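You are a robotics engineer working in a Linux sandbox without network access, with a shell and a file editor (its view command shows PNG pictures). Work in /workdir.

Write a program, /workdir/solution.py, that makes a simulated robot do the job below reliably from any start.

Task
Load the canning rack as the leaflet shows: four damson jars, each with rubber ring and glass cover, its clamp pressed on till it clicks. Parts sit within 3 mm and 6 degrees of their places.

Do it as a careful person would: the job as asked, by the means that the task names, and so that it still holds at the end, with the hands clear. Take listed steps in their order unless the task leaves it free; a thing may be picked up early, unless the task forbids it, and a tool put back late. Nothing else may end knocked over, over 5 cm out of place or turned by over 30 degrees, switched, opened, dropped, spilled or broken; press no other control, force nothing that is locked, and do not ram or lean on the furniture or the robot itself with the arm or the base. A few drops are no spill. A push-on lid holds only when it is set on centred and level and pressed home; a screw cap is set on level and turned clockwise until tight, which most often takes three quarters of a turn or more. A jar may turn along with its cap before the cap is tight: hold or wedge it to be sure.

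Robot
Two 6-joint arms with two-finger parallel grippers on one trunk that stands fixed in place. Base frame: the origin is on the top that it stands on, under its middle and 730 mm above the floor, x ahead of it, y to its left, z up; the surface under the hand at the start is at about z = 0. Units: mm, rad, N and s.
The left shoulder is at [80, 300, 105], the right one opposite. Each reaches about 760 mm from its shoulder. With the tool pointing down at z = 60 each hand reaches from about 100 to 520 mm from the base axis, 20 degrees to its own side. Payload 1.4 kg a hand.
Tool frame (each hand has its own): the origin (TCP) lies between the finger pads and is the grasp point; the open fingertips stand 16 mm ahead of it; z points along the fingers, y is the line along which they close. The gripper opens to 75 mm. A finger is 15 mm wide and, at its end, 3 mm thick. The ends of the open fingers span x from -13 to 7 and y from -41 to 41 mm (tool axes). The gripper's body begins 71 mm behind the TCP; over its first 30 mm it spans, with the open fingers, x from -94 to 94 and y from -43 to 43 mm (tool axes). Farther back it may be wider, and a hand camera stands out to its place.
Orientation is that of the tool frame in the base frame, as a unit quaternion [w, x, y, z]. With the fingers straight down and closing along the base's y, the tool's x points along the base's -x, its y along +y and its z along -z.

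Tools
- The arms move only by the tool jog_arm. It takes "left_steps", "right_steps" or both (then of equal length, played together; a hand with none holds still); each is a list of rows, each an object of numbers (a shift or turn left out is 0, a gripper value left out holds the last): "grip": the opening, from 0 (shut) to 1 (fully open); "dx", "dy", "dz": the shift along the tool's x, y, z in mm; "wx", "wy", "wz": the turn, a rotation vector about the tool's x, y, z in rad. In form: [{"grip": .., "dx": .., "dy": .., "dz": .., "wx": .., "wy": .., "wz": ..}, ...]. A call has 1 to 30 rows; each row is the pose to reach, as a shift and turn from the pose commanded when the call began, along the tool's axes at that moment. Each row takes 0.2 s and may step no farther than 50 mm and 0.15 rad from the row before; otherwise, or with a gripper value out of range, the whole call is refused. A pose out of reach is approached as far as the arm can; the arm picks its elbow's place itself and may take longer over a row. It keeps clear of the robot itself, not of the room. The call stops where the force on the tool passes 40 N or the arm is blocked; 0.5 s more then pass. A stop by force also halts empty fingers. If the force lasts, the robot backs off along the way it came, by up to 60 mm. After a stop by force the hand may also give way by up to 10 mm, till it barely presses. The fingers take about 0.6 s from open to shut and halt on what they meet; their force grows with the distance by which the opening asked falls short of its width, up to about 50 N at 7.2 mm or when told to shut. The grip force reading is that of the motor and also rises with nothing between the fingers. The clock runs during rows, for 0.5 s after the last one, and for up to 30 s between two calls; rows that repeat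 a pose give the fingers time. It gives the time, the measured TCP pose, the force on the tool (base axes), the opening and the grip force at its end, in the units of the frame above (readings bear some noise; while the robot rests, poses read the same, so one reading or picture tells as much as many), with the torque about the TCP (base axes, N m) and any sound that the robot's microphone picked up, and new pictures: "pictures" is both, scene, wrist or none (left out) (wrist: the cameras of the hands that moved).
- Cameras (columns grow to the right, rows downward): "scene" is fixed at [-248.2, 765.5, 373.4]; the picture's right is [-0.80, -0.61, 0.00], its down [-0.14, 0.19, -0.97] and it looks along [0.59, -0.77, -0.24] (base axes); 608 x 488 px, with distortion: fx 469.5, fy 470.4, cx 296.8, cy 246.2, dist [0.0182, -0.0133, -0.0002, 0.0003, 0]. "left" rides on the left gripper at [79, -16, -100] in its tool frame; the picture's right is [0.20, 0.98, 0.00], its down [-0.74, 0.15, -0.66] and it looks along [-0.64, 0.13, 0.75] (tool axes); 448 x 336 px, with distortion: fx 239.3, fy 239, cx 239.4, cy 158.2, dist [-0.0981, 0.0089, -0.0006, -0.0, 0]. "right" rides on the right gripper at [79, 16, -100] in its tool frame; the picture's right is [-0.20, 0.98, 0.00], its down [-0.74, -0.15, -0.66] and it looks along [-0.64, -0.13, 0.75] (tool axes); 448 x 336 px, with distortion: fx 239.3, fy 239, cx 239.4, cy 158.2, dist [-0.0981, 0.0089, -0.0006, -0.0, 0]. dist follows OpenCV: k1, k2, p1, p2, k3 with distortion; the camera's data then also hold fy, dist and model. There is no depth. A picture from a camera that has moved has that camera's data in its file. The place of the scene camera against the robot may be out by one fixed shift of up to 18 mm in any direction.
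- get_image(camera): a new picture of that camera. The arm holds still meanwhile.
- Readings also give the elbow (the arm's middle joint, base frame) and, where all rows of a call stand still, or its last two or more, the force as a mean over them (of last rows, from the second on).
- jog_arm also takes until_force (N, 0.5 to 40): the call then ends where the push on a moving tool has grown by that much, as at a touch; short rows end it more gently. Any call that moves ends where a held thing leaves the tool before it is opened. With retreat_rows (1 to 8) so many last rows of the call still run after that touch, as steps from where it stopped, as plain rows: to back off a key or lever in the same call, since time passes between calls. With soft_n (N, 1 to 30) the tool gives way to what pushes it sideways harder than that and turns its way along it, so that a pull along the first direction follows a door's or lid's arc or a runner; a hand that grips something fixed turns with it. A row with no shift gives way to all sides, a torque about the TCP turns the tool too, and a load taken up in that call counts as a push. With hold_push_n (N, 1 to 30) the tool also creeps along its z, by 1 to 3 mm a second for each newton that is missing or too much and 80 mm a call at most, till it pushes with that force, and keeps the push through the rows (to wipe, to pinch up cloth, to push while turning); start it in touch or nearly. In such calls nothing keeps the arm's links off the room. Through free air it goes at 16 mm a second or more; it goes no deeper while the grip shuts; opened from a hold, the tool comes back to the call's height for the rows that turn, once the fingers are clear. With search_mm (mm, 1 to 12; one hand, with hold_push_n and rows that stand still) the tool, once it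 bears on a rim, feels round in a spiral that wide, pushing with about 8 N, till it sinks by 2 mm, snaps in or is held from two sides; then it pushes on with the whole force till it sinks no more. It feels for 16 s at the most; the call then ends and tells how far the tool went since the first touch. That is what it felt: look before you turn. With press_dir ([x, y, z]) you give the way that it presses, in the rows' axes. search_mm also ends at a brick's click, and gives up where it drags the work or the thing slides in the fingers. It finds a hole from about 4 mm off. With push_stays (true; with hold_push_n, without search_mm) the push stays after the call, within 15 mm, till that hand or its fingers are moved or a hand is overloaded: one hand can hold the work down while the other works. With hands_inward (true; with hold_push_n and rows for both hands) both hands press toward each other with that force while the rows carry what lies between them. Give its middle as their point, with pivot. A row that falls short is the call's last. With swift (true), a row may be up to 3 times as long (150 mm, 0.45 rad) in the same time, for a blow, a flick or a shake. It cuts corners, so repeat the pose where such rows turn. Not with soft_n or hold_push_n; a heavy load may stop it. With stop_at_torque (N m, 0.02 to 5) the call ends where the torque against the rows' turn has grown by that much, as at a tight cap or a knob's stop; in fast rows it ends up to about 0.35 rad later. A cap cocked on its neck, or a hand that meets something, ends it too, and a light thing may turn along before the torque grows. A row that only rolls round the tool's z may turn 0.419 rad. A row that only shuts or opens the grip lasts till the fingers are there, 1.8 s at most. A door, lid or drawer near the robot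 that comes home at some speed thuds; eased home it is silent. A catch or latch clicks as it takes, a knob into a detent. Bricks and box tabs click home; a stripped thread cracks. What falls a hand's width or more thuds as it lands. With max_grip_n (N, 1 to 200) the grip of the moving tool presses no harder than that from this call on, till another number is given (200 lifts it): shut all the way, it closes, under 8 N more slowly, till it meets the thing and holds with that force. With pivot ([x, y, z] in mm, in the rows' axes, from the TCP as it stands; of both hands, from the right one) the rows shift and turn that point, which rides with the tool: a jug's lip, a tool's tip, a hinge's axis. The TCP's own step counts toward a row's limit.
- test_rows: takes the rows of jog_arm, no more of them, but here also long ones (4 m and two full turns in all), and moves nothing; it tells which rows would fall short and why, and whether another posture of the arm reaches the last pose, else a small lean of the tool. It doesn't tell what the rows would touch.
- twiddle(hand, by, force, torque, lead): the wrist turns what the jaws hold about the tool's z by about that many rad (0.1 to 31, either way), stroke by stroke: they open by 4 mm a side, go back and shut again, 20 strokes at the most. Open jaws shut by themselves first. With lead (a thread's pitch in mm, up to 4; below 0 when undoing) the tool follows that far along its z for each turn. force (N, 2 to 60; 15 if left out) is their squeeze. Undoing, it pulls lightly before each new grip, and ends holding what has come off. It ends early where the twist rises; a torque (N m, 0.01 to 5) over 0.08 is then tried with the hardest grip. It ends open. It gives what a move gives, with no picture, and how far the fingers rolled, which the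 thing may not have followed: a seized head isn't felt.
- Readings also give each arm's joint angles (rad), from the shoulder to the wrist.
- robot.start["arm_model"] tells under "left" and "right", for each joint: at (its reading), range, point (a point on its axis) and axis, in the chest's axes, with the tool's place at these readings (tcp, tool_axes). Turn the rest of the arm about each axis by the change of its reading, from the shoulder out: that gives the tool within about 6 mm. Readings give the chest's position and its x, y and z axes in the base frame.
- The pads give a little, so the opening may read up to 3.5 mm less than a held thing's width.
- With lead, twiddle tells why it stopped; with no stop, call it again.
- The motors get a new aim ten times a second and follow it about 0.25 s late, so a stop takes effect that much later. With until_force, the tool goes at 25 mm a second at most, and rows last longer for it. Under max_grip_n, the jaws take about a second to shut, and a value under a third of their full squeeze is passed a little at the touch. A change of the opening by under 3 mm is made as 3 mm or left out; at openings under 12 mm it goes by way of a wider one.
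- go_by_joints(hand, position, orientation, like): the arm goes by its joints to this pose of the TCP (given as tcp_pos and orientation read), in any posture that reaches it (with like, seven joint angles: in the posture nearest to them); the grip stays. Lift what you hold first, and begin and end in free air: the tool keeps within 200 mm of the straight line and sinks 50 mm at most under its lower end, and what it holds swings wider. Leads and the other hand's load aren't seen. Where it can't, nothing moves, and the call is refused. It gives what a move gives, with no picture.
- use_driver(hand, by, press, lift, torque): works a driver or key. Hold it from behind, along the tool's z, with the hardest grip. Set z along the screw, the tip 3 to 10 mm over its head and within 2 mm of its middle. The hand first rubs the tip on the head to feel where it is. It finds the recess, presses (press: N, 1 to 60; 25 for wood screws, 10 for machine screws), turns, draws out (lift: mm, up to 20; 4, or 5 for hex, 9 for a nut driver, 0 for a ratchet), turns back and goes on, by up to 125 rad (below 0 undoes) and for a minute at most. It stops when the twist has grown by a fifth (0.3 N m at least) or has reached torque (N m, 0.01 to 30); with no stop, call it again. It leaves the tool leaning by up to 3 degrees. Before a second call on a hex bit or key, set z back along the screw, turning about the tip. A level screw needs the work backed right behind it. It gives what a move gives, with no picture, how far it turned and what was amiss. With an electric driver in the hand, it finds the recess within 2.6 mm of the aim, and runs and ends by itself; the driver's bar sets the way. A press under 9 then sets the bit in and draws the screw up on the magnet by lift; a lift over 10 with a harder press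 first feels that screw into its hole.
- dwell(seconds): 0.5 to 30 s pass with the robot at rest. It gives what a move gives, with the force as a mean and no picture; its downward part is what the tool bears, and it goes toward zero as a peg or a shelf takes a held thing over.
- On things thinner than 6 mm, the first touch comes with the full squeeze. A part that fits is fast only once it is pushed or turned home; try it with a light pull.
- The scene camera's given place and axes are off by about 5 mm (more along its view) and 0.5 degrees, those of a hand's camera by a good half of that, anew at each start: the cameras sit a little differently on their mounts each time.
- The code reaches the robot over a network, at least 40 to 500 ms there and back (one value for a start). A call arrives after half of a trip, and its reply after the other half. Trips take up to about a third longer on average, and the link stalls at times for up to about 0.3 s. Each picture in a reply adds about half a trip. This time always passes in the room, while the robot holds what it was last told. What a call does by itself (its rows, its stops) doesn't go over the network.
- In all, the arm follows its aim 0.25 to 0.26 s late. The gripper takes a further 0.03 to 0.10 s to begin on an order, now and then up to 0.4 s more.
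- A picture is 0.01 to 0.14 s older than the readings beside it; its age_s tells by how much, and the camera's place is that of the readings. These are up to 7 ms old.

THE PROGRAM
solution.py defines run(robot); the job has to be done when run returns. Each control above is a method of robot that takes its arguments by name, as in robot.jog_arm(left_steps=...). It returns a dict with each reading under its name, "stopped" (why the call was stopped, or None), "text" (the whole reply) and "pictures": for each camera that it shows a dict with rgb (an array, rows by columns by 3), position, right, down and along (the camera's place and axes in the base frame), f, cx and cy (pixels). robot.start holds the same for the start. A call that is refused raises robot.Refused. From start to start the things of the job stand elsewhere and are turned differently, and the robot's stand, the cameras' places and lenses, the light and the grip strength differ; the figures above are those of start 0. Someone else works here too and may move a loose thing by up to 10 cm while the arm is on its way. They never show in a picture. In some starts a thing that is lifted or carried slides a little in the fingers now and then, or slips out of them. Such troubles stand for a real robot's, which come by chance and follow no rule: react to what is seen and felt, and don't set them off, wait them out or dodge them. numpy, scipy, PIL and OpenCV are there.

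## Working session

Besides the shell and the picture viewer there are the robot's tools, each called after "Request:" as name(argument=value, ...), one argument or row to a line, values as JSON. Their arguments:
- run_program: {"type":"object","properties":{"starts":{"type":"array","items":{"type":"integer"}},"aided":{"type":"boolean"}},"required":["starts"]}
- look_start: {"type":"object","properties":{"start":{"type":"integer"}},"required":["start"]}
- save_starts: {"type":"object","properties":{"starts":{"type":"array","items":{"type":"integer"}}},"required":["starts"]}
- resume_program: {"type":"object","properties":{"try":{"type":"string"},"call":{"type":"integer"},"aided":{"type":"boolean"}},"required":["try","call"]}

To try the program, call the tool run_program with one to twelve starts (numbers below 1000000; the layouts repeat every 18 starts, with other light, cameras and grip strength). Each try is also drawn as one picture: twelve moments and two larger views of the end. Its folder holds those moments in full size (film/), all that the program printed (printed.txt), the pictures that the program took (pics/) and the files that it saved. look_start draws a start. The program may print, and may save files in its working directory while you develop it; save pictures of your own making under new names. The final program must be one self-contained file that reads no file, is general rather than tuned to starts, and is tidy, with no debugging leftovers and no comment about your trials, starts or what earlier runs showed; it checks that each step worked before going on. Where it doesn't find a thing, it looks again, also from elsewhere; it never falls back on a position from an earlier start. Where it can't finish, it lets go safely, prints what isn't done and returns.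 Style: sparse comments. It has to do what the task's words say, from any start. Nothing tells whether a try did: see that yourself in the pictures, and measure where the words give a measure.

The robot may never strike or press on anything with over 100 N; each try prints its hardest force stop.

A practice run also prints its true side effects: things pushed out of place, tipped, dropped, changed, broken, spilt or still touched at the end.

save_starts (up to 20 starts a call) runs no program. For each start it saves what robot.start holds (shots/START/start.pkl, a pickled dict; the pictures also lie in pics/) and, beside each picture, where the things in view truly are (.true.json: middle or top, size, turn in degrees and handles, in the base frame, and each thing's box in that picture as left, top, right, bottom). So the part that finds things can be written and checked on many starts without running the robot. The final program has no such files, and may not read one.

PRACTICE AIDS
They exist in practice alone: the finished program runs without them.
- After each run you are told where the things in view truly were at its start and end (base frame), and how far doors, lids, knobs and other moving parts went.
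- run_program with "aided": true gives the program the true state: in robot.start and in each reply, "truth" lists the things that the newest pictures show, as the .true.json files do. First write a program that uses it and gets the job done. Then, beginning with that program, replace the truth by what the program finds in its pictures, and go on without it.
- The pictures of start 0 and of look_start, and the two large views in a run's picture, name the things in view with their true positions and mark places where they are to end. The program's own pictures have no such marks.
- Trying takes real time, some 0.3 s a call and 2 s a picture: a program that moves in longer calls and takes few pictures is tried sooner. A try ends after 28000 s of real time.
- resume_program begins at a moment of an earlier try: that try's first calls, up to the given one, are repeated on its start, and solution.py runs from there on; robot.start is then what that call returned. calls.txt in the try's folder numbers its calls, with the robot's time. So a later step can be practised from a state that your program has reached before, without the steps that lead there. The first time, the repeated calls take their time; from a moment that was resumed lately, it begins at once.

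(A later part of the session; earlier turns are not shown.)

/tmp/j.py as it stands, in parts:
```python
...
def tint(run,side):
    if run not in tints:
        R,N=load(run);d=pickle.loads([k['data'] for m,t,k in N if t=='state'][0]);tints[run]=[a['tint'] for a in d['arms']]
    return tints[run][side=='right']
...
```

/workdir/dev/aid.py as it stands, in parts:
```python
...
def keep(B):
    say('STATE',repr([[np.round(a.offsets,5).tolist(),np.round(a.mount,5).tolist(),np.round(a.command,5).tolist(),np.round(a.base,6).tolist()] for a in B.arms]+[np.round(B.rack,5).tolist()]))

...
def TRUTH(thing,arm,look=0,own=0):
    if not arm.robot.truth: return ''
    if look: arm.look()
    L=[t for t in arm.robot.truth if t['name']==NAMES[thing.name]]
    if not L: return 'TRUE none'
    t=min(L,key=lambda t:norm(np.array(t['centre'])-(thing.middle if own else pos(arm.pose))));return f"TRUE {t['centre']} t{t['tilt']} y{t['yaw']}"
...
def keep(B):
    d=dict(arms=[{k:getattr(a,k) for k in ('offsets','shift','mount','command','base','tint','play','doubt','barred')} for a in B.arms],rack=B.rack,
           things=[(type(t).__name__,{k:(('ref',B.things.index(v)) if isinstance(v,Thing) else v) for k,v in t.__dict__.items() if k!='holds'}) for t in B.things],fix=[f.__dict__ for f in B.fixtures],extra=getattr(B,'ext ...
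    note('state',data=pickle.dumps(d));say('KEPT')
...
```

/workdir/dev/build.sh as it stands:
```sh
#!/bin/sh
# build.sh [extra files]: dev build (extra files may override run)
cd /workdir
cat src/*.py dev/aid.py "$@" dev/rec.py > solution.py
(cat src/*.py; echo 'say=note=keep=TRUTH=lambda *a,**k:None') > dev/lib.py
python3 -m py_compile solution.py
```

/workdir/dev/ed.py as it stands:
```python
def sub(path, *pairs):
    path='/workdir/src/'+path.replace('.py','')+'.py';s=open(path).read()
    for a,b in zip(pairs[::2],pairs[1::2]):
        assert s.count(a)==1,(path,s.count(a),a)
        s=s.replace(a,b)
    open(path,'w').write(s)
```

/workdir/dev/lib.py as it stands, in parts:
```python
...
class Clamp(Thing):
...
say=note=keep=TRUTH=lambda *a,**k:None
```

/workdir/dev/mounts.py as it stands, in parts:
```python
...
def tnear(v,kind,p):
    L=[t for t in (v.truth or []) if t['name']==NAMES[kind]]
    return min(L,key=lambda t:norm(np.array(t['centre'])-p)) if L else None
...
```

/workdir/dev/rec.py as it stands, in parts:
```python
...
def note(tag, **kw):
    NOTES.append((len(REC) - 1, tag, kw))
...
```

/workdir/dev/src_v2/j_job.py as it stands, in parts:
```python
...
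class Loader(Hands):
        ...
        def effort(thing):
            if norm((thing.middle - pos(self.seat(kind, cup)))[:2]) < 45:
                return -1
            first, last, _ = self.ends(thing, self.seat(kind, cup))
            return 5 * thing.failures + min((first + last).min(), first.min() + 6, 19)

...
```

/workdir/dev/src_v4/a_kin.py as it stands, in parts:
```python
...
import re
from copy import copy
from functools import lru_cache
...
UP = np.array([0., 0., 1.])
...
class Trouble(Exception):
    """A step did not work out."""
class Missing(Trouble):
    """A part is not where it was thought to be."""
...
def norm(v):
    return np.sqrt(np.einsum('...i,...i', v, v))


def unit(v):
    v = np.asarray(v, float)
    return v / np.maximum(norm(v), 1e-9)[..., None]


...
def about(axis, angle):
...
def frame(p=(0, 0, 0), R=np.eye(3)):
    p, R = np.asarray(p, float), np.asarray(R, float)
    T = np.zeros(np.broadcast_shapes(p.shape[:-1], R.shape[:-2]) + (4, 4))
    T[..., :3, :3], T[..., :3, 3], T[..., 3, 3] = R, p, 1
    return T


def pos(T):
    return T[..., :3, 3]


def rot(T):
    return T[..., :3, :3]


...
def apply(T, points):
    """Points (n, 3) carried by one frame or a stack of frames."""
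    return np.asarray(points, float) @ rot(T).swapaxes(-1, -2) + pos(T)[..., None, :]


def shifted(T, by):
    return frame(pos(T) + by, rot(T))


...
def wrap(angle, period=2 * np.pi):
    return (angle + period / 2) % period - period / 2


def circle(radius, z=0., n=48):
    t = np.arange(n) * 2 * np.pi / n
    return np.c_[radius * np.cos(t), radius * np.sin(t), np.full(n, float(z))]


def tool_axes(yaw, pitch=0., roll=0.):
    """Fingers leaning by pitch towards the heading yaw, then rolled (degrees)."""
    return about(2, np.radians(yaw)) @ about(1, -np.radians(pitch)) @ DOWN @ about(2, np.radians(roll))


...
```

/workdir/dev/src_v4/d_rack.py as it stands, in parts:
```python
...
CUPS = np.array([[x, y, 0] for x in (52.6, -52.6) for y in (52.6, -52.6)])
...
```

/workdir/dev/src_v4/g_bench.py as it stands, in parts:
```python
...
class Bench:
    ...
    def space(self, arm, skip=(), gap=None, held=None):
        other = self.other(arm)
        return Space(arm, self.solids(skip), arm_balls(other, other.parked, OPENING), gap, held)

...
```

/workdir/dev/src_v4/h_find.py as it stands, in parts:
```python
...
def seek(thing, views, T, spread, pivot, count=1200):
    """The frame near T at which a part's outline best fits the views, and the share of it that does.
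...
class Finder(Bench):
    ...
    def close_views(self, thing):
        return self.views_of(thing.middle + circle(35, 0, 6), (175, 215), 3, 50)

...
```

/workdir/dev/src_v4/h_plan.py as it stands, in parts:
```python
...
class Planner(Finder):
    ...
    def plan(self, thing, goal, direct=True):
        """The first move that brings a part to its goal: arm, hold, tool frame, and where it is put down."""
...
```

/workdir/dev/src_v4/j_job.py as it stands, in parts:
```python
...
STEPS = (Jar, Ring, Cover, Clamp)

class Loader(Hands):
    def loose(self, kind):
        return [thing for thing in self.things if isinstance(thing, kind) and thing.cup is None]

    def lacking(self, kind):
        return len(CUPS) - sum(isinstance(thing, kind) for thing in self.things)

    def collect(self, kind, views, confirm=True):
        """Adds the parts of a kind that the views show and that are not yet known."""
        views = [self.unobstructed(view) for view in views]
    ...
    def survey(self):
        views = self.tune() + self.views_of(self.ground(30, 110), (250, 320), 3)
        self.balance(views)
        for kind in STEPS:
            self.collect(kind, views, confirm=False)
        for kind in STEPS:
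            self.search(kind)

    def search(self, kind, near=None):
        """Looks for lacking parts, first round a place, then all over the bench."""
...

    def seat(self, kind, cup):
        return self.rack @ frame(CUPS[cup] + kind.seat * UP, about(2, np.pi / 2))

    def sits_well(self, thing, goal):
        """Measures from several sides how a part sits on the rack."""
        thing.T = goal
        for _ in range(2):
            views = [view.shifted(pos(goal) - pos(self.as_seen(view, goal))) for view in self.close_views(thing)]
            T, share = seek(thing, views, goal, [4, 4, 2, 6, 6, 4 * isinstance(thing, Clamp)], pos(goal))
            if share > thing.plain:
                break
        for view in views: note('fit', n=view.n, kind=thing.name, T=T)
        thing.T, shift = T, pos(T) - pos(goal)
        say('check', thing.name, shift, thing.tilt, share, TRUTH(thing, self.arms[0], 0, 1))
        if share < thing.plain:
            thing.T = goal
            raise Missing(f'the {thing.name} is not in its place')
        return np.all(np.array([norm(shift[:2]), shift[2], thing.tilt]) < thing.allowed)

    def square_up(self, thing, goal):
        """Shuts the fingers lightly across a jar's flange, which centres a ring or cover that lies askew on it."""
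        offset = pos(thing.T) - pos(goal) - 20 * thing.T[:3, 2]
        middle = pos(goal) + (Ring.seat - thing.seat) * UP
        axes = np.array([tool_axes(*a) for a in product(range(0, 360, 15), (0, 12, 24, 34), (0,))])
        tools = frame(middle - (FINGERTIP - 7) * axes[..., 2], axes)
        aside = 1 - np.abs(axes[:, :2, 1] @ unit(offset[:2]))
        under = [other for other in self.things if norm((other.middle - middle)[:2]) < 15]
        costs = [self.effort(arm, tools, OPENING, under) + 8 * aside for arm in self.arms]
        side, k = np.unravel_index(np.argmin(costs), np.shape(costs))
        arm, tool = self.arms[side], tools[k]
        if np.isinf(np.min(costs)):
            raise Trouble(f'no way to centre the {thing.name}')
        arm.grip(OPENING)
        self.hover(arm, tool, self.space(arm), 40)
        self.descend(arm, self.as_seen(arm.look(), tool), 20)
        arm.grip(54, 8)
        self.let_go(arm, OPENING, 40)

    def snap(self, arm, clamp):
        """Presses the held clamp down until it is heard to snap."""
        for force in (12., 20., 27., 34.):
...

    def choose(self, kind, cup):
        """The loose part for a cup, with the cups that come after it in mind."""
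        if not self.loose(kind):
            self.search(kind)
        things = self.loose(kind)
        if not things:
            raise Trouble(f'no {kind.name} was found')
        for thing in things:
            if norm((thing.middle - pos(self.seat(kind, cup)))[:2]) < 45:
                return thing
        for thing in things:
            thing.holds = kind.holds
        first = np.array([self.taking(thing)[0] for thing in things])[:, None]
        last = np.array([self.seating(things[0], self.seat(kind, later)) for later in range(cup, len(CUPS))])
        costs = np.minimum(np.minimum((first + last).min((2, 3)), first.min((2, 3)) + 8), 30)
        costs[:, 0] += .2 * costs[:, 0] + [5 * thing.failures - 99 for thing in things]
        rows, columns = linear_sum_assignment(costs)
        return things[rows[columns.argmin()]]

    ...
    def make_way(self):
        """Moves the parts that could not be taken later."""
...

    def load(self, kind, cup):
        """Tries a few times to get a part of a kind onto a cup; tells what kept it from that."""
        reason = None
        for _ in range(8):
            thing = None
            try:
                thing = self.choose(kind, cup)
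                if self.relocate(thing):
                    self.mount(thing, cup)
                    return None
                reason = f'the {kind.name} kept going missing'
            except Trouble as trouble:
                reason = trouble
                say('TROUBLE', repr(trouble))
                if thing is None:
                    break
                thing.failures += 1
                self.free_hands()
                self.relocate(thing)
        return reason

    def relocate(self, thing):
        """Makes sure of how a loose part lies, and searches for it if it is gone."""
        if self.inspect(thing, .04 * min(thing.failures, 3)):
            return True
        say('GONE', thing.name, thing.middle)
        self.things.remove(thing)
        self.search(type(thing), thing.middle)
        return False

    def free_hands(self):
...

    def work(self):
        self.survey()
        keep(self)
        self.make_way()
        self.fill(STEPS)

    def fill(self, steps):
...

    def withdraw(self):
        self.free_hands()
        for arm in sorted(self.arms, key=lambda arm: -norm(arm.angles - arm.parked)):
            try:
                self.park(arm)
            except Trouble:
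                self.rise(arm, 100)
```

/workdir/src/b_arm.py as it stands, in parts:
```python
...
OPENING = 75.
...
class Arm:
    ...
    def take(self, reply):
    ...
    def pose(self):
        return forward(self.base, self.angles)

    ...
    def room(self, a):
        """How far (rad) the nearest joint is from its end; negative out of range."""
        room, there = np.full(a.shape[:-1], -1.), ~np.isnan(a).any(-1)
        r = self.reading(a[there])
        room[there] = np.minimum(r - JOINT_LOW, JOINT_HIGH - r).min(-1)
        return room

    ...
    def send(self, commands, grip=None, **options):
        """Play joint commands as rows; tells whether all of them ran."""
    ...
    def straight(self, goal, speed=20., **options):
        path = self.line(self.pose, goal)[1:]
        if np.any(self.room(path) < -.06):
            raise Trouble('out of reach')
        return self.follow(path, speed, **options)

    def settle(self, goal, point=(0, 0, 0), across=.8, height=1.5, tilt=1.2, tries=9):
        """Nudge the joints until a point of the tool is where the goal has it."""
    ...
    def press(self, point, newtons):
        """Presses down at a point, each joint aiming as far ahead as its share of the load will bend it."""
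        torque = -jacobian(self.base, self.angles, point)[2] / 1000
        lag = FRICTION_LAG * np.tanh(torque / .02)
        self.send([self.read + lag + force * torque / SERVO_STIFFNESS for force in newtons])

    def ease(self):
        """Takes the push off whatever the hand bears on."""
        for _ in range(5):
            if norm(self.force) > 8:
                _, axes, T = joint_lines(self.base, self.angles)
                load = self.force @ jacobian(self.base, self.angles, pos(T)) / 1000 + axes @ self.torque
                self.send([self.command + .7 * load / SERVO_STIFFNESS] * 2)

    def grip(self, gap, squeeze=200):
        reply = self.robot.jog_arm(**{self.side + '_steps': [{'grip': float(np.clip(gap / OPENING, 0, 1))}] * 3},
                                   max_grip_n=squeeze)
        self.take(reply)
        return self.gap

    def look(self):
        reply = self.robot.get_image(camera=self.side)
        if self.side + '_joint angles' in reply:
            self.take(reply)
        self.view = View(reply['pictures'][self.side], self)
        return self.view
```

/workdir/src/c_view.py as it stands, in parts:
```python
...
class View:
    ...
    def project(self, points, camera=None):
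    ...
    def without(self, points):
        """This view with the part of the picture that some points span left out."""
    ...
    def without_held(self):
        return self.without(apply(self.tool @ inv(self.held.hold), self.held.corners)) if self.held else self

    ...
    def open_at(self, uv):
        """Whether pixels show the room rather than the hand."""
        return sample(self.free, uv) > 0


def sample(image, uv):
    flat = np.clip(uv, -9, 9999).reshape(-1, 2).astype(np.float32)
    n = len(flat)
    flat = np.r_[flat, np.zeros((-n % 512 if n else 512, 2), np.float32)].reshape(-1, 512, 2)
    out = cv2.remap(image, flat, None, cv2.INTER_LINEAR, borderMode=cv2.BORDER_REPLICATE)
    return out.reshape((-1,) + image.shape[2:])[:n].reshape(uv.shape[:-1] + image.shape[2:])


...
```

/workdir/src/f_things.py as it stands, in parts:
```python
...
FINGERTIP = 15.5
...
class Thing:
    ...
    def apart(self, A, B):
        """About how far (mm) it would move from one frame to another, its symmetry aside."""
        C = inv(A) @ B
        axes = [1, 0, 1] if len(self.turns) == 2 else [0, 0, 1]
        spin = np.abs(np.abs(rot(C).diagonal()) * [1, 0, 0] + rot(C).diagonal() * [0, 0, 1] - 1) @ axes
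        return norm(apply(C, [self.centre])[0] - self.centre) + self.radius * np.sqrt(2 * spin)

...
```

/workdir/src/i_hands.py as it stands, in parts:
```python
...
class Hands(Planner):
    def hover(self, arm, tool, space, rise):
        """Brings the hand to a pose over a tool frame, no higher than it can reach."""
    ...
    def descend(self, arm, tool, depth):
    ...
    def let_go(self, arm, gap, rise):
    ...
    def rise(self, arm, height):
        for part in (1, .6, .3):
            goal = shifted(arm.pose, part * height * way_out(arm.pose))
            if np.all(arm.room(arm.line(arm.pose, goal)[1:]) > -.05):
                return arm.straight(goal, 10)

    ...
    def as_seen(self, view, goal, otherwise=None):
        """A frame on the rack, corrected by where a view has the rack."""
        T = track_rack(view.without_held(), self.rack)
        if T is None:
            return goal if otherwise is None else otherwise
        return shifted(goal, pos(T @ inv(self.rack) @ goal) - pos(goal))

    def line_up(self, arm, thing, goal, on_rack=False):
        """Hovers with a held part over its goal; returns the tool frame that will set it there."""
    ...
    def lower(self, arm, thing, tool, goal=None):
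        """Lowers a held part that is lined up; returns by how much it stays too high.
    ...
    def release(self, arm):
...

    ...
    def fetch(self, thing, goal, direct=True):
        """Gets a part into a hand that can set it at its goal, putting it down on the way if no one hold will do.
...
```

```bash
cd /workdir && cat > /tmp/e2.py <<'EOF'
import sys;sys.path.insert(0,'dev')
from ed import sub
s=open('src/j_job.py').read()
a=s.index("    def seat(self, kind, cup)");b=s.index("    def choose(self")
s=s[:a]+'''    def seat(self, kind, cup):
        return self.rack @ frame(CUPS[cup] + kind.seat * UP, about(2, np.pi / 2))

    def stack(self, cup):
        """The parts that are in their places on a cup, from the jar up."""
        return sorted((thing for thing in self.things if thing.cup == cup), key=lambda thing: thing.seat)

    def lying_on(self, cup):
        axis = pos(self.seat(Jar, cup))
        return [thing for thing in self.loose(Thing) if norm((thing.middle - axis)[:2]) < 45]

    def rack_views(self, thing):
        """Close views of a part on the rack, each corrected by where it has the rack."""
        return [view.shifted(pos(thing.T) - pos(self.as_seen(view, thing.T))) for view in self.close_views(thing)]

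    def sits_well(self, thing, goal, leeway):
        """Measures from several sides how a part sits on the rack."""
        thing.T = goal
        for _ in range(2):
            views = self.rack_views(thing)
            T, share = seek(thing, views, goal, [4, 4, 2, 6, 6, 0], pos(goal))
            if share > thing.plain:
                break
        for view in views: note('fit', n=view.n, kind=thing.name, T=T)
        thing.T, shift = T, pos(T) - pos(goal)
        say('check', thing.name, shift, thing.tilt, share, TRUTH(thing, self.arms[0], 0, 1))
        if share < thing.plain:
            thing.T = goal
            raise Missing(f'the {thing.name} is not in its place')
        return np.all(np.array([norm(shift[:2]), shift[2], thing.tilt]) < leeway * np.array(thing.allowed))

    def square_up(self, thing, cup):
        """Shuts the fingers across a jar's flange: lightly to centre what lies on it, firmly to centre a clamped jar."""
        middle, under = pos(self.seat(Ring, cup)), self.stack(cup) + [thing]
        clamped = any(isinstance(other, Clamp) for other in under)
        headings = [yaw for yaw in range(0, 360, 15) if not (clamped and 0 < abs(wrap(yaw, 180)) < 45)]
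        axes = rot(self.rack) @ np.array([tool_axes(*a) for a in product(headings, (0, 12, 24, 34))])
        tools = frame(middle - (FINGERTIP - 7) * axes[..., 2], axes)
        offset = pos(thing.T) - middle - 20 * thing.T[:3, 2] * (not clamped)
        aside = 1 - np.abs(axes[:, :2, 1] @ unit(offset[:2]))
        costs = [self.effort(arm, tools, OPENING, under) + 8 * aside for arm in self.arms]
        side, k = np.unravel_index(np.argmin(costs), np.shape(costs))
        arm, tool = self.arms[side], tools[k]
        if np.isinf(np.min(costs)):
            raise Trouble(f'no way to centre the {thing.name}')
        say('square up', arm.side, axes[k][:, 1], aside[k], clamped)
        arm.grip(OPENING)
        self.hover(arm, tool, self.space(arm), 40 + 8 * clamped)
        self.descend(arm, self.as_seen(arm.look(), tool), 20 + 8 * clamped)
        arm.grip(54, 30 if clamped else 8)
        self.let_go(arm, OPENING, 40 + 8 * clamped)

    def confirm(self, thing, cup):
        """Counts a part as loaded once it is seen to sit well, centring it if it needs that."""
        goal = self.seat(type(thing), cup)
        thing.cup = None
        for k in range(5):
            if self.sits_well(thing, goal, 1 + k / 12):
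                thing.T, thing.cup = shifted(goal, (pos(thing.T) - pos(goal)) * [.7, .7, 0]), cup
                self.upset.discard(cup)
                return
            if k == 4 or isinstance(thing, Jar) or norm(pos(thing.T) - pos(goal)) > 9:
                raise Trouble(f'the {thing.name} does not sit well')
            self.square_up(thing, cup)

    def set_on(self, arm, thing, goal, cup):
        """Lowers a held part onto the rack."""
        for _ in range(3):
            tool = self.line_up(arm, thing, goal, on_rack=True)
            self.upset.add(cup)
            if isinstance(thing, Clamp) and not shows_cover(arm.view, goal):
                raise Trouble('the cover is not on the jar')
            if self.lower(arm, thing, tool, goal) < thing.standoff:
                return
            arm.ease()
            self.rise(arm, 14 + thing.sunk / 2)
        raise Trouble(f'the {thing.name} did not go home')

    def press_home(self, arm, clamp):
        """Presses the held clamp down; tells whether it was heard to snap."""
        for force in (12., 20., 27., 34.):
            resting, height = arm.read.copy(), arm.pose[2, 3]
            arm.press(pos(clamp.T), force * np.array([.3, .55, .8, 1, 1, 1]))
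            sunk = height - arm.pose[2, 3]
            say('press', force, arm.force, sunk, arm.stop, arm.sounds, TRUTH(clamp, arm))
            arm.send([resting] * 2)
            if re.search('snap|click', arm.sounds):
                return True
            if sunk > 10:
                raise Trouble('there is nothing under the clamp')
        return False

    def pull_test(self, arm, clamp):
        """Raises the held clamp a little; if the jar comes along, sets it back and says so."""
        arm.ease()
        before = arm.look()
        arm.straight(shifted(before.tool, 11 * UP), 6)
        fast = jar_follows(before, arm.look(), clamp.T)
        note('pull', before=before.n, after=arm.view.n, T=clamp.T, hold=clamp.hold, sounds=arm.sounds)
        say('pull', fast, arm.pose[2, 3] - before.tool[2, 3], TRUTH(clamp, arm))
        if fast:
            arm.straight(shifted(before.tool, -2 * UP), 6, touching=True)
        return fast

    def fasten(self, arm, clamp):
        """Snaps a clamp on that is held on a cover, if need be a little to either side."""
        tool = clamp.T @ clamp.hold
        across = clamp.T[:3, 1] * np.sign(clamp.T[:3, 1] @ (pos(tool) - pos(tool @ arm.mount)))
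        for step in (0, 4, -4):
            if step:
                arm.settle(shifted(tool, step * across + 9 * UP), clamp.foot, across=.6, height=3, tilt=2, tries=14)
                arm.straight(shifted(tool, step * across - 2.5 * UP), 6, touching=True)
            if self.press_home(arm, clamp) or self.pull_test(arm, clamp):
                return
        raise Trouble('the clamp did not snap on')

    def centre_clamped(self, cup):
        """Shifts a clamped jar in its cup, if its cover lies far from the cup's middle."""
        cover, clamp = self.stack(cup)[-2:]
        goal = self.seat(Cover, cup)
        for k in range(4):
            cover.T = goal
            views = self.rack_views(cover)
            clamp.T, plain = seek(clamp, views, self.seat(Clamp, cup), [2.5, 2.5, 1, 2, 2, 2], pos(goal))
            views = [view.without(apply(clamp.T, clamp.corners)) for view in views]
            cover.T, share = seek(cover, views, goal, [2.5, 2.5, .5, 1, 1, 0], pos(goal))
            off = norm((pos(cover.T) - pos(goal))[:2])
            say('clamped', pos(clamp.T) - pos(self.seat(Clamp, cup)), plain, pos(cover.T) - pos(goal), share, TRUTH(cover, self.arms[0], 0, 1))
            if plain > clamp.plain and share > cover.sure:
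                if off < 2.2 + .25 * k:
                    return
                if k < 3:
                    self.square_up(cover, cup)
        raise Trouble('it was not seen to sit well')

    def mount(self, thing, cup):
        """Brings a loose part to its place on the rack, and checks it there."""
        kind, stack = type(thing), self.stack(cup)
        goal = shifted(stack[-1].T, (kind.seat + kind.drop - stack[-1].seat) * UP) if stack else self.seat(Jar, cup)
        there = norm(pos(thing.T) - pos(self.seat(kind, cup))) < 9
        if kind is Ring and there:
            return self.confirm(thing, cup)
        if kind is Clamp and there and thing.apart(thing.T, goal) < 12:
            arm, k, tool, _ = self.plan(thing, goal)
            self.take(arm, thing, k, tool)
        else:
            arm = self.fetch(thing, goal)
            arm.sounds = ''
            self.set_on(arm, thing, goal, cup)
        if kind is not Clamp:
            self.release(arm)
            return self.confirm(thing, cup)
        self.fasten(arm, thing)
        thing.cup, arm.sounds = cup, ''
        self.release(arm)

'''+s[b:]
a=s.index("    def load(self, kind, cup)");b=s.index("    def relocate(self")
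s=s[:a]+'''    def clear(self, kind, cup):
        """Takes strays off a cup, and after a mishap there checks the part that the next is to lie on."""
        for thing in self.lying_on(cup):
            if (kind is Cover or not isinstance(thing, kind)) and self.relocate(thing):
                self.fetch(thing, self.seat(type(thing), cup), direct=False)
        if cup in self.upset and self.stack(cup) and not self.lying_on(cup):
            self.confirm(self.stack(cup)[-1], cup)

    def load(self, kind, cup):
        """One try at getting a part of a kind onto a cup."""
        self.clear(kind, cup)
        thing = self.choose(kind, cup)
        if not self.relocate(thing):
            raise Missing(f'the {kind.name} went missing')
        try:
            self.mount(thing, cup)
        except Trouble:
            thing.failures += 1
            self.free_hands()
            if thing.cup is None:
                self.relocate(thing)
            raise

'''+s[b:]
a=s.index("    def work(self)");b=s.index("    def withdraw(self")
s=s[:a]+'''    def fill(self):
        """Loads the cups layer by layer, going back to a layer if a part of it comes off."""
        tries, reasons = Counter(), {}
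        while True:
            steps = [(len(self.stack(cup)), cup) for cup in range(len(CUPS))]
            steps = [step for step in steps if step[0] < len(STEPS)]
            if all(tries[step] >= 10 for step in steps):
                break
            layer, cup = min(step for step in steps if tries[step] < 10)
            tries[layer, cup] += 1
            try:
                self.load(STEPS[layer], cup)
            except Trouble as trouble:
                say('TROUBLE', repr(trouble))
                reasons[cup] = trouble
                self.free_hands()
            keep(self)
        for layer, cup in steps:
            print(f'Not done: cup {cup + 1} lacks its {STEPS[layer].name} and what goes on it ({reasons.get(cup)}).')

    def finish(self, cup):
        for _ in range(2):
            try:
                return self.centre_clamped(cup)
            except Trouble as trouble:
                say('TROUBLE', repr(trouble))
                reason = trouble
                self.free_hands()
        print(f'The jar in cup {cup + 1} is clamped, but may be off centre ({reason}).')

    def work(self):
        self.survey()
        keep(self)
        self.make_way()
        self.fill()
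        for cup in range(len(CUPS)):
            if len(self.stack(cup)) == len(STEPS):
                self.finish(cup)

'''+s[b:]
open('src/j_job.py','w').write(s)
sub('j_job.py',
'''        for thing in things:
            if norm((thing.middle - pos(self.seat(kind, cup)))[:2]) < 45:
                return thing
''','''        for thing in self.lying_on(cup):
            if thing in things:
                return thing
''',
'''class Loader(Hands):
''','''def shows_cover(view, clamp_seat):
    """Whether a jar's mouth has the cover's green tint rather than the damsons' purple."""
    uv = view.project(apply(clamp_seat, np.concatenate([circle(radius, -7, 5 * radius) for radius in range(2, 15, 2)])))
    r, g, _ = (sample(view.log, uv) - view.arm.tint)[view.without_held().open_at(uv)].T
    say('cover seen', len(g), len(g) and np.percentile(g - r, 20))
    return len(g) < 20 or np.percentile(g - r, 20) > -.18


def jar_follows(before, after, clamp_seat):
    """Whether the top of a jar has kept its place before the camera, rather than in the room."""
    points = apply(clamp_seat, np.concatenate([circle(28.5, z, 90) for z in range(-28, -8, 2)]))
    points = points[unit(points - pos(clamp_seat))[:, :2] @ unit((pos(before.camera) - pos(clamp_seat))[:2]) > 0]
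    uv, still = before.project(points), after.project(points)
    free = before.without_held()
    seen = free.open_at(uv) & free.open_at(still)
    old, new = (cv2.GaussianBlur(view.log, (0, 0), 1.5) for view in (before, after))
    along, behind = (np.abs(sample(new, at) - sample(old, uv))[seen].sum() for at in (uv, still))
    say('follows', seen.sum(), along, behind)
    return along < behind


class Loader(Hands):
    def __init__(self, robot):
        super().__init__(robot)
        self.upset = set()

''')
sub('a_kin.py',"from copy import copy","from collections import Counter\nfrom copy import copy")
EOF
python3 /tmp/e2.py && dev/build.sh && cat dev/dv.py
```

```text
import sys,pickle,types
sys.path.insert(0,'/workdir/dev')
from lib import *
np.set_printoptions(precision=2, suppress=True, linewidth=200)
def dec(p): return dict(p,rgb=cv2.imdecode(p['rgb'],1)) if np.ndim(p['rgb'])<3 else p
class FakeRobot:
    def __init__(s,start): s.start=start
def load(run):
    REC,NOTES=pickle.load(open(f'/workdir/runs/{run}/log.pkl','rb'));return REC,NOTES
def views(run,want=None):
    REC,NOTES=load(run);out=[]
    for n,tag,kw in NOTES:
        if tag!='view' or (want is not None and n not in want): continue
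        A=Arm(FakeRobot(REC[0][2]),kw['side']);A.offsets=kw['offsets'];A.shift=kw.get('shift',np.zeros(3));A.mount=kw['mount'];A.gap=kw['gap'];A.base=kw.get('base',A.base)
        d=REC[n][2];v=View(dec(d['pictures'][kw['side']]),A);v.uncorrected=kw['unc'];v.update();v.n=n;v.truth=d.get('truth');v.reply=d;out.append(v)
    return out
def shot(s,side):
    st=pickle.load(open(f'/workdir/shots/{s}/start.pkl','rb'));A=Arm(FakeRobot(st),side);return View(st['pictures'][side],A)
def poly(im,uv,col=(0,255,0),sc=1,closed=True,o=(0,0)):
    cv2.polylines(im,[np.round(((np.clip(uv,-3000,3000)-o+.5)*sc-.5)*8).astype(np.int32)],closed,col,1,cv2.LINE_AA,3)
def dotsat(im,uv,col=(0,255,0),sc=1,o=(0,0),r=1):
    for p in np.reshape(uv,(-1,2)): cv2.circle(im,tuple(np.round(((np.clip(p,-3000,3000)-o+.5)*sc-.5)*8).astype(int).tolist()),int(r*8),col,-1,cv2.LINE_AA,3)
def big(rgb,sc,gamma=1): return cv2.resize((255*(rgb/255.)**gamma).astype(np.uint8),None,fx=sc,fy=sc,interpolation=cv2.INTER_CUBIC)
def label(im,t,at=(3,14)): cv2.putText(im,str(t),at,0,0.5,(255,255,0),1);return im
def save(f,ims,cols=4):
    ims=list(ims);h=max(i.shape[0] for i in ims);w=max(i.shape[1] for i in ims)
    ims=[cv2.copyMakeBorder(i,0,h-i.shape[0],0,w-i.shape[1],0) for i in ims];cols=min(cols,len(ims))
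    while len(ims)%cols: ims.append(np.zeros_like(ims[0]))
    cv2.imwrite('/workdir/v/'+f,np.vstack([np.hstack(ims[k:k+cols]) for k in range(0,len(ims),cols)])[...,::-1])
def grid(im,sc,o=(0,0),step=20):
    for x in range(-(-int(o[0])//step)*step,int(o[0]+im.shape[1]/sc),step):
        X=int((x-o[0]+.5)*sc);cv2.line(im,(X,0),(X,8),(255,255,0));cv2.putText(im,str(x),(X+2,18),0,.35,(255,255,0))
        for y in range(-(-int(o[1])//step)*step,int(o[1]+im.shape[0]/sc),step):
            Y=int((y-o[1]+.5)*sc);cv2.circle(im,(X,Y),1,(255,255,0),-1);cv2.putText(im,str(y),(2,Y),0,.35,(255,255,0))
    return im
def crop(v,p,r=45,sc=5,g=.8,over=()):
    c=v.project(np.array(p,float));o=np.round(c-r).astype(int)
    im=cv2.copyMakeBorder(v.rgb,400,400,400,400,0)[o[1]+400:o[1]+400+2*r,o[0]+400:o[0]+400+2*r]
    im=big(im,sc,g)
    for th,T,col in over:
        ol=th.outline(v,T);uv=v.project(apply(T,ol[:,:3]));dotsat(im,uv[v.open_at(uv)],col,sc,o,1)
    return label(im,v.n)
def tile(v,p,mm=50,px=300,g=.8,over=()):
    r=int(mm*239/norm(np.array(p)-pos(v.camera)))+2
    return cv2.resize(crop(v,p,r,px/(2*r),g,over),(px,px))
```

```bash
cd /workdir && cat > /tmp/t1.py <<'EOF'
import sys;sys.path.insert(0,'/workdir/dev')
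from dv import *
import lib
from mounts import tnear
out=[]
lib.say=lambda *a:out.append(a)
P=pickle.load(open('v/cases_clamp.pkl','rb'));print(len(P))
vals=[]
for c in P:
    v=c['views'][0];t=Clamp(None);t.hold=c['hold'];v.held=t
    R,N=None,None
    goal=frame(c['want'],about(2,np.pi/2))
    if not v.arm.tint.any():
        R,N=load(c['run']);d=pickle.loads([k['data'] for m,t_,k in N if t_=='state'][0]);v.arm.tint=d['arms'][v.arm.side=='right']['tint']
    ok=shows_cover(v,goal);cv=tnear(v,'cover',c['want'])
    vals.append((round(float(out[-1][2]),2),out[-1][1],c['run'][-7:],c['n'],cv and round(norm(np.array(cv['centre'])-c['want']))))
vals.sort();print(vals[:10]);print(min(v[1] for v in vals),np.median([v[1] for v in vals]))
EOF
python3 /tmp/t1.py
```

```text
137
[(-0.71, 280, '_start5', 2117, 37), (-0.67, 280, 'start39', 1402, 104), (-0.66, 141, '_start5', 2557, 66), (-0.66, 280, 'start39', 1375, 104), (-0.65, 105, '_start5', 2530, 66), (-0.65, 179, '_start5', 2591, 66), (-0.64, 123, 'start39', 1564, 104), (-0.58, 280, 'start48', 1429, 38), (-0.56, 280, 'start48', 1456, 41), (-0.47, 280, 'start53', 1071, 42)]
22 280.0
```

```bash
cd /workdir && sed -i 's/^vals.sort();print(vals\[:10\])/vals.sort();print([(v[0],v[1],v[4]) for v in vals[:36]])/' /tmp/t1.py && python3 /tmp/t1.py
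cat > dev/t_pull.py <<'EOF'


_press_home = Loader.press_home
def press_home(self, arm, clamp):
    test = not getattr(clamp, 'tested', False) and np.random.rand() < .6
    clamp.tested = True
    if test:
        tool = arm.pose
        say('PULL0 unsnapped'); self.pull_test(arm, clamp)
        tool = clamp.T @ clamp.hold
        arm.settle(shifted(tool, 9 * UP), clamp.foot, across=.6, height=3, tilt=2, tries=14)
        arm.straight(shifted(tool, -2.5 * UP), 6, touching=True)
    heard = _press_home(self, arm, clamp)
    if heard and test:
        say('PULL1 snapped'); z = arm.pose
        if not self.pull_test(arm, clamp): arm.straight(shifted(z, -2 * UP), 6, touching=True)
    return heard
Loader.press_home = press_home
EOF
dev/build.sh dev/t_pull.py && python3 -m pyflakes solution.py 2>/dev/null | head
```

```text
137
[(-0.71, 280, 37), (-0.67, 280, 104), (-0.66, 141, 66), (-0.66, 280, 104), (-0.65, 105, 66), (-0.65, 179, 66), (-0.64, 123, 104), (-0.58, 280, 38), (-0.56, 280, 41), (-0.47, 280, 42), (-0.45, 280, 66), (-0.4, 280, 38), (-0.13, 280, 104), (-0.13, 280, 105), (-0.13, 280, 106), (-0.13, 280, 107), (-0.05, 22, 104), (-0.05, 36, 106), (-0.05, 45, 104), (-0.05, 58, 104), (-0.05, 101, 104), (-0.05, 115, 107), (-0.04, 24, 107), (-0.04, 34, 103), (-0.04, 41, 106), (-0.04, 84, 105), (-0.04, 104, 105), (-0.04, 122, 108), (-0.04, 144, 104), (-0.04, 212, 103), (-0.03, 117, 104), (-0.03, 226, 104), (-0.0, 122, 104), (0.0, 256, 108), (0.0, 280, 104), (0.02, 71, 105)]
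22 280.0
```

```bash
cd /workdir && cat >> /tmp/t1.py <<'EOF'
from collections import defaultdict
D=defaultdict(list)
for v in vals: D[v[2]].append(v[0])
for k,v in D.items(): print(k,len(v),[x for x in v if x>-.3][:3],max(v))
EOF
python3 /tmp/t1.py | tail -17
```

```text
start39 13 [0.03, 0.1, 0.11] 0.11
start48 18 [-0.04, -0.0, 0.02] 0.13
start53 37 [-0.13, -0.13, -0.13] 0.12
start41 7 [0.09, 0.1, 0.11] 0.12
start50 4 [0.1, 0.1, 0.11] 0.12
_start3 2 [0.1, 0.11] 0.11
_start1 5 [0.1, 0.11, 0.12] 0.12
start44 5 [0.1, 0.11, 0.11] 0.11
start45 5 [0.11, 0.11, 0.11] 0.12
start51 5 [0.11, 0.11, 0.11] 0.12
start42 5 [0.11, 0.11, 0.12] 0.13
_start4 4 [0.11, 0.12, 0.13] 0.14
_start7 4 [0.12, 0.12, 0.12] 0.13
start47 3 [0.12, 0.13, 0.14] 0.14
start46 4 [0.13, 0.14, 0.14] 0.14
_start0 4 [0.14, 0.14, 0.14] 0.14
start52 4 [0.15, 0.15, 0.16] 0.16
```

```bash
cd /workdir
dev/build.sh dev/t_pull.py
```

```text
(no output)
```

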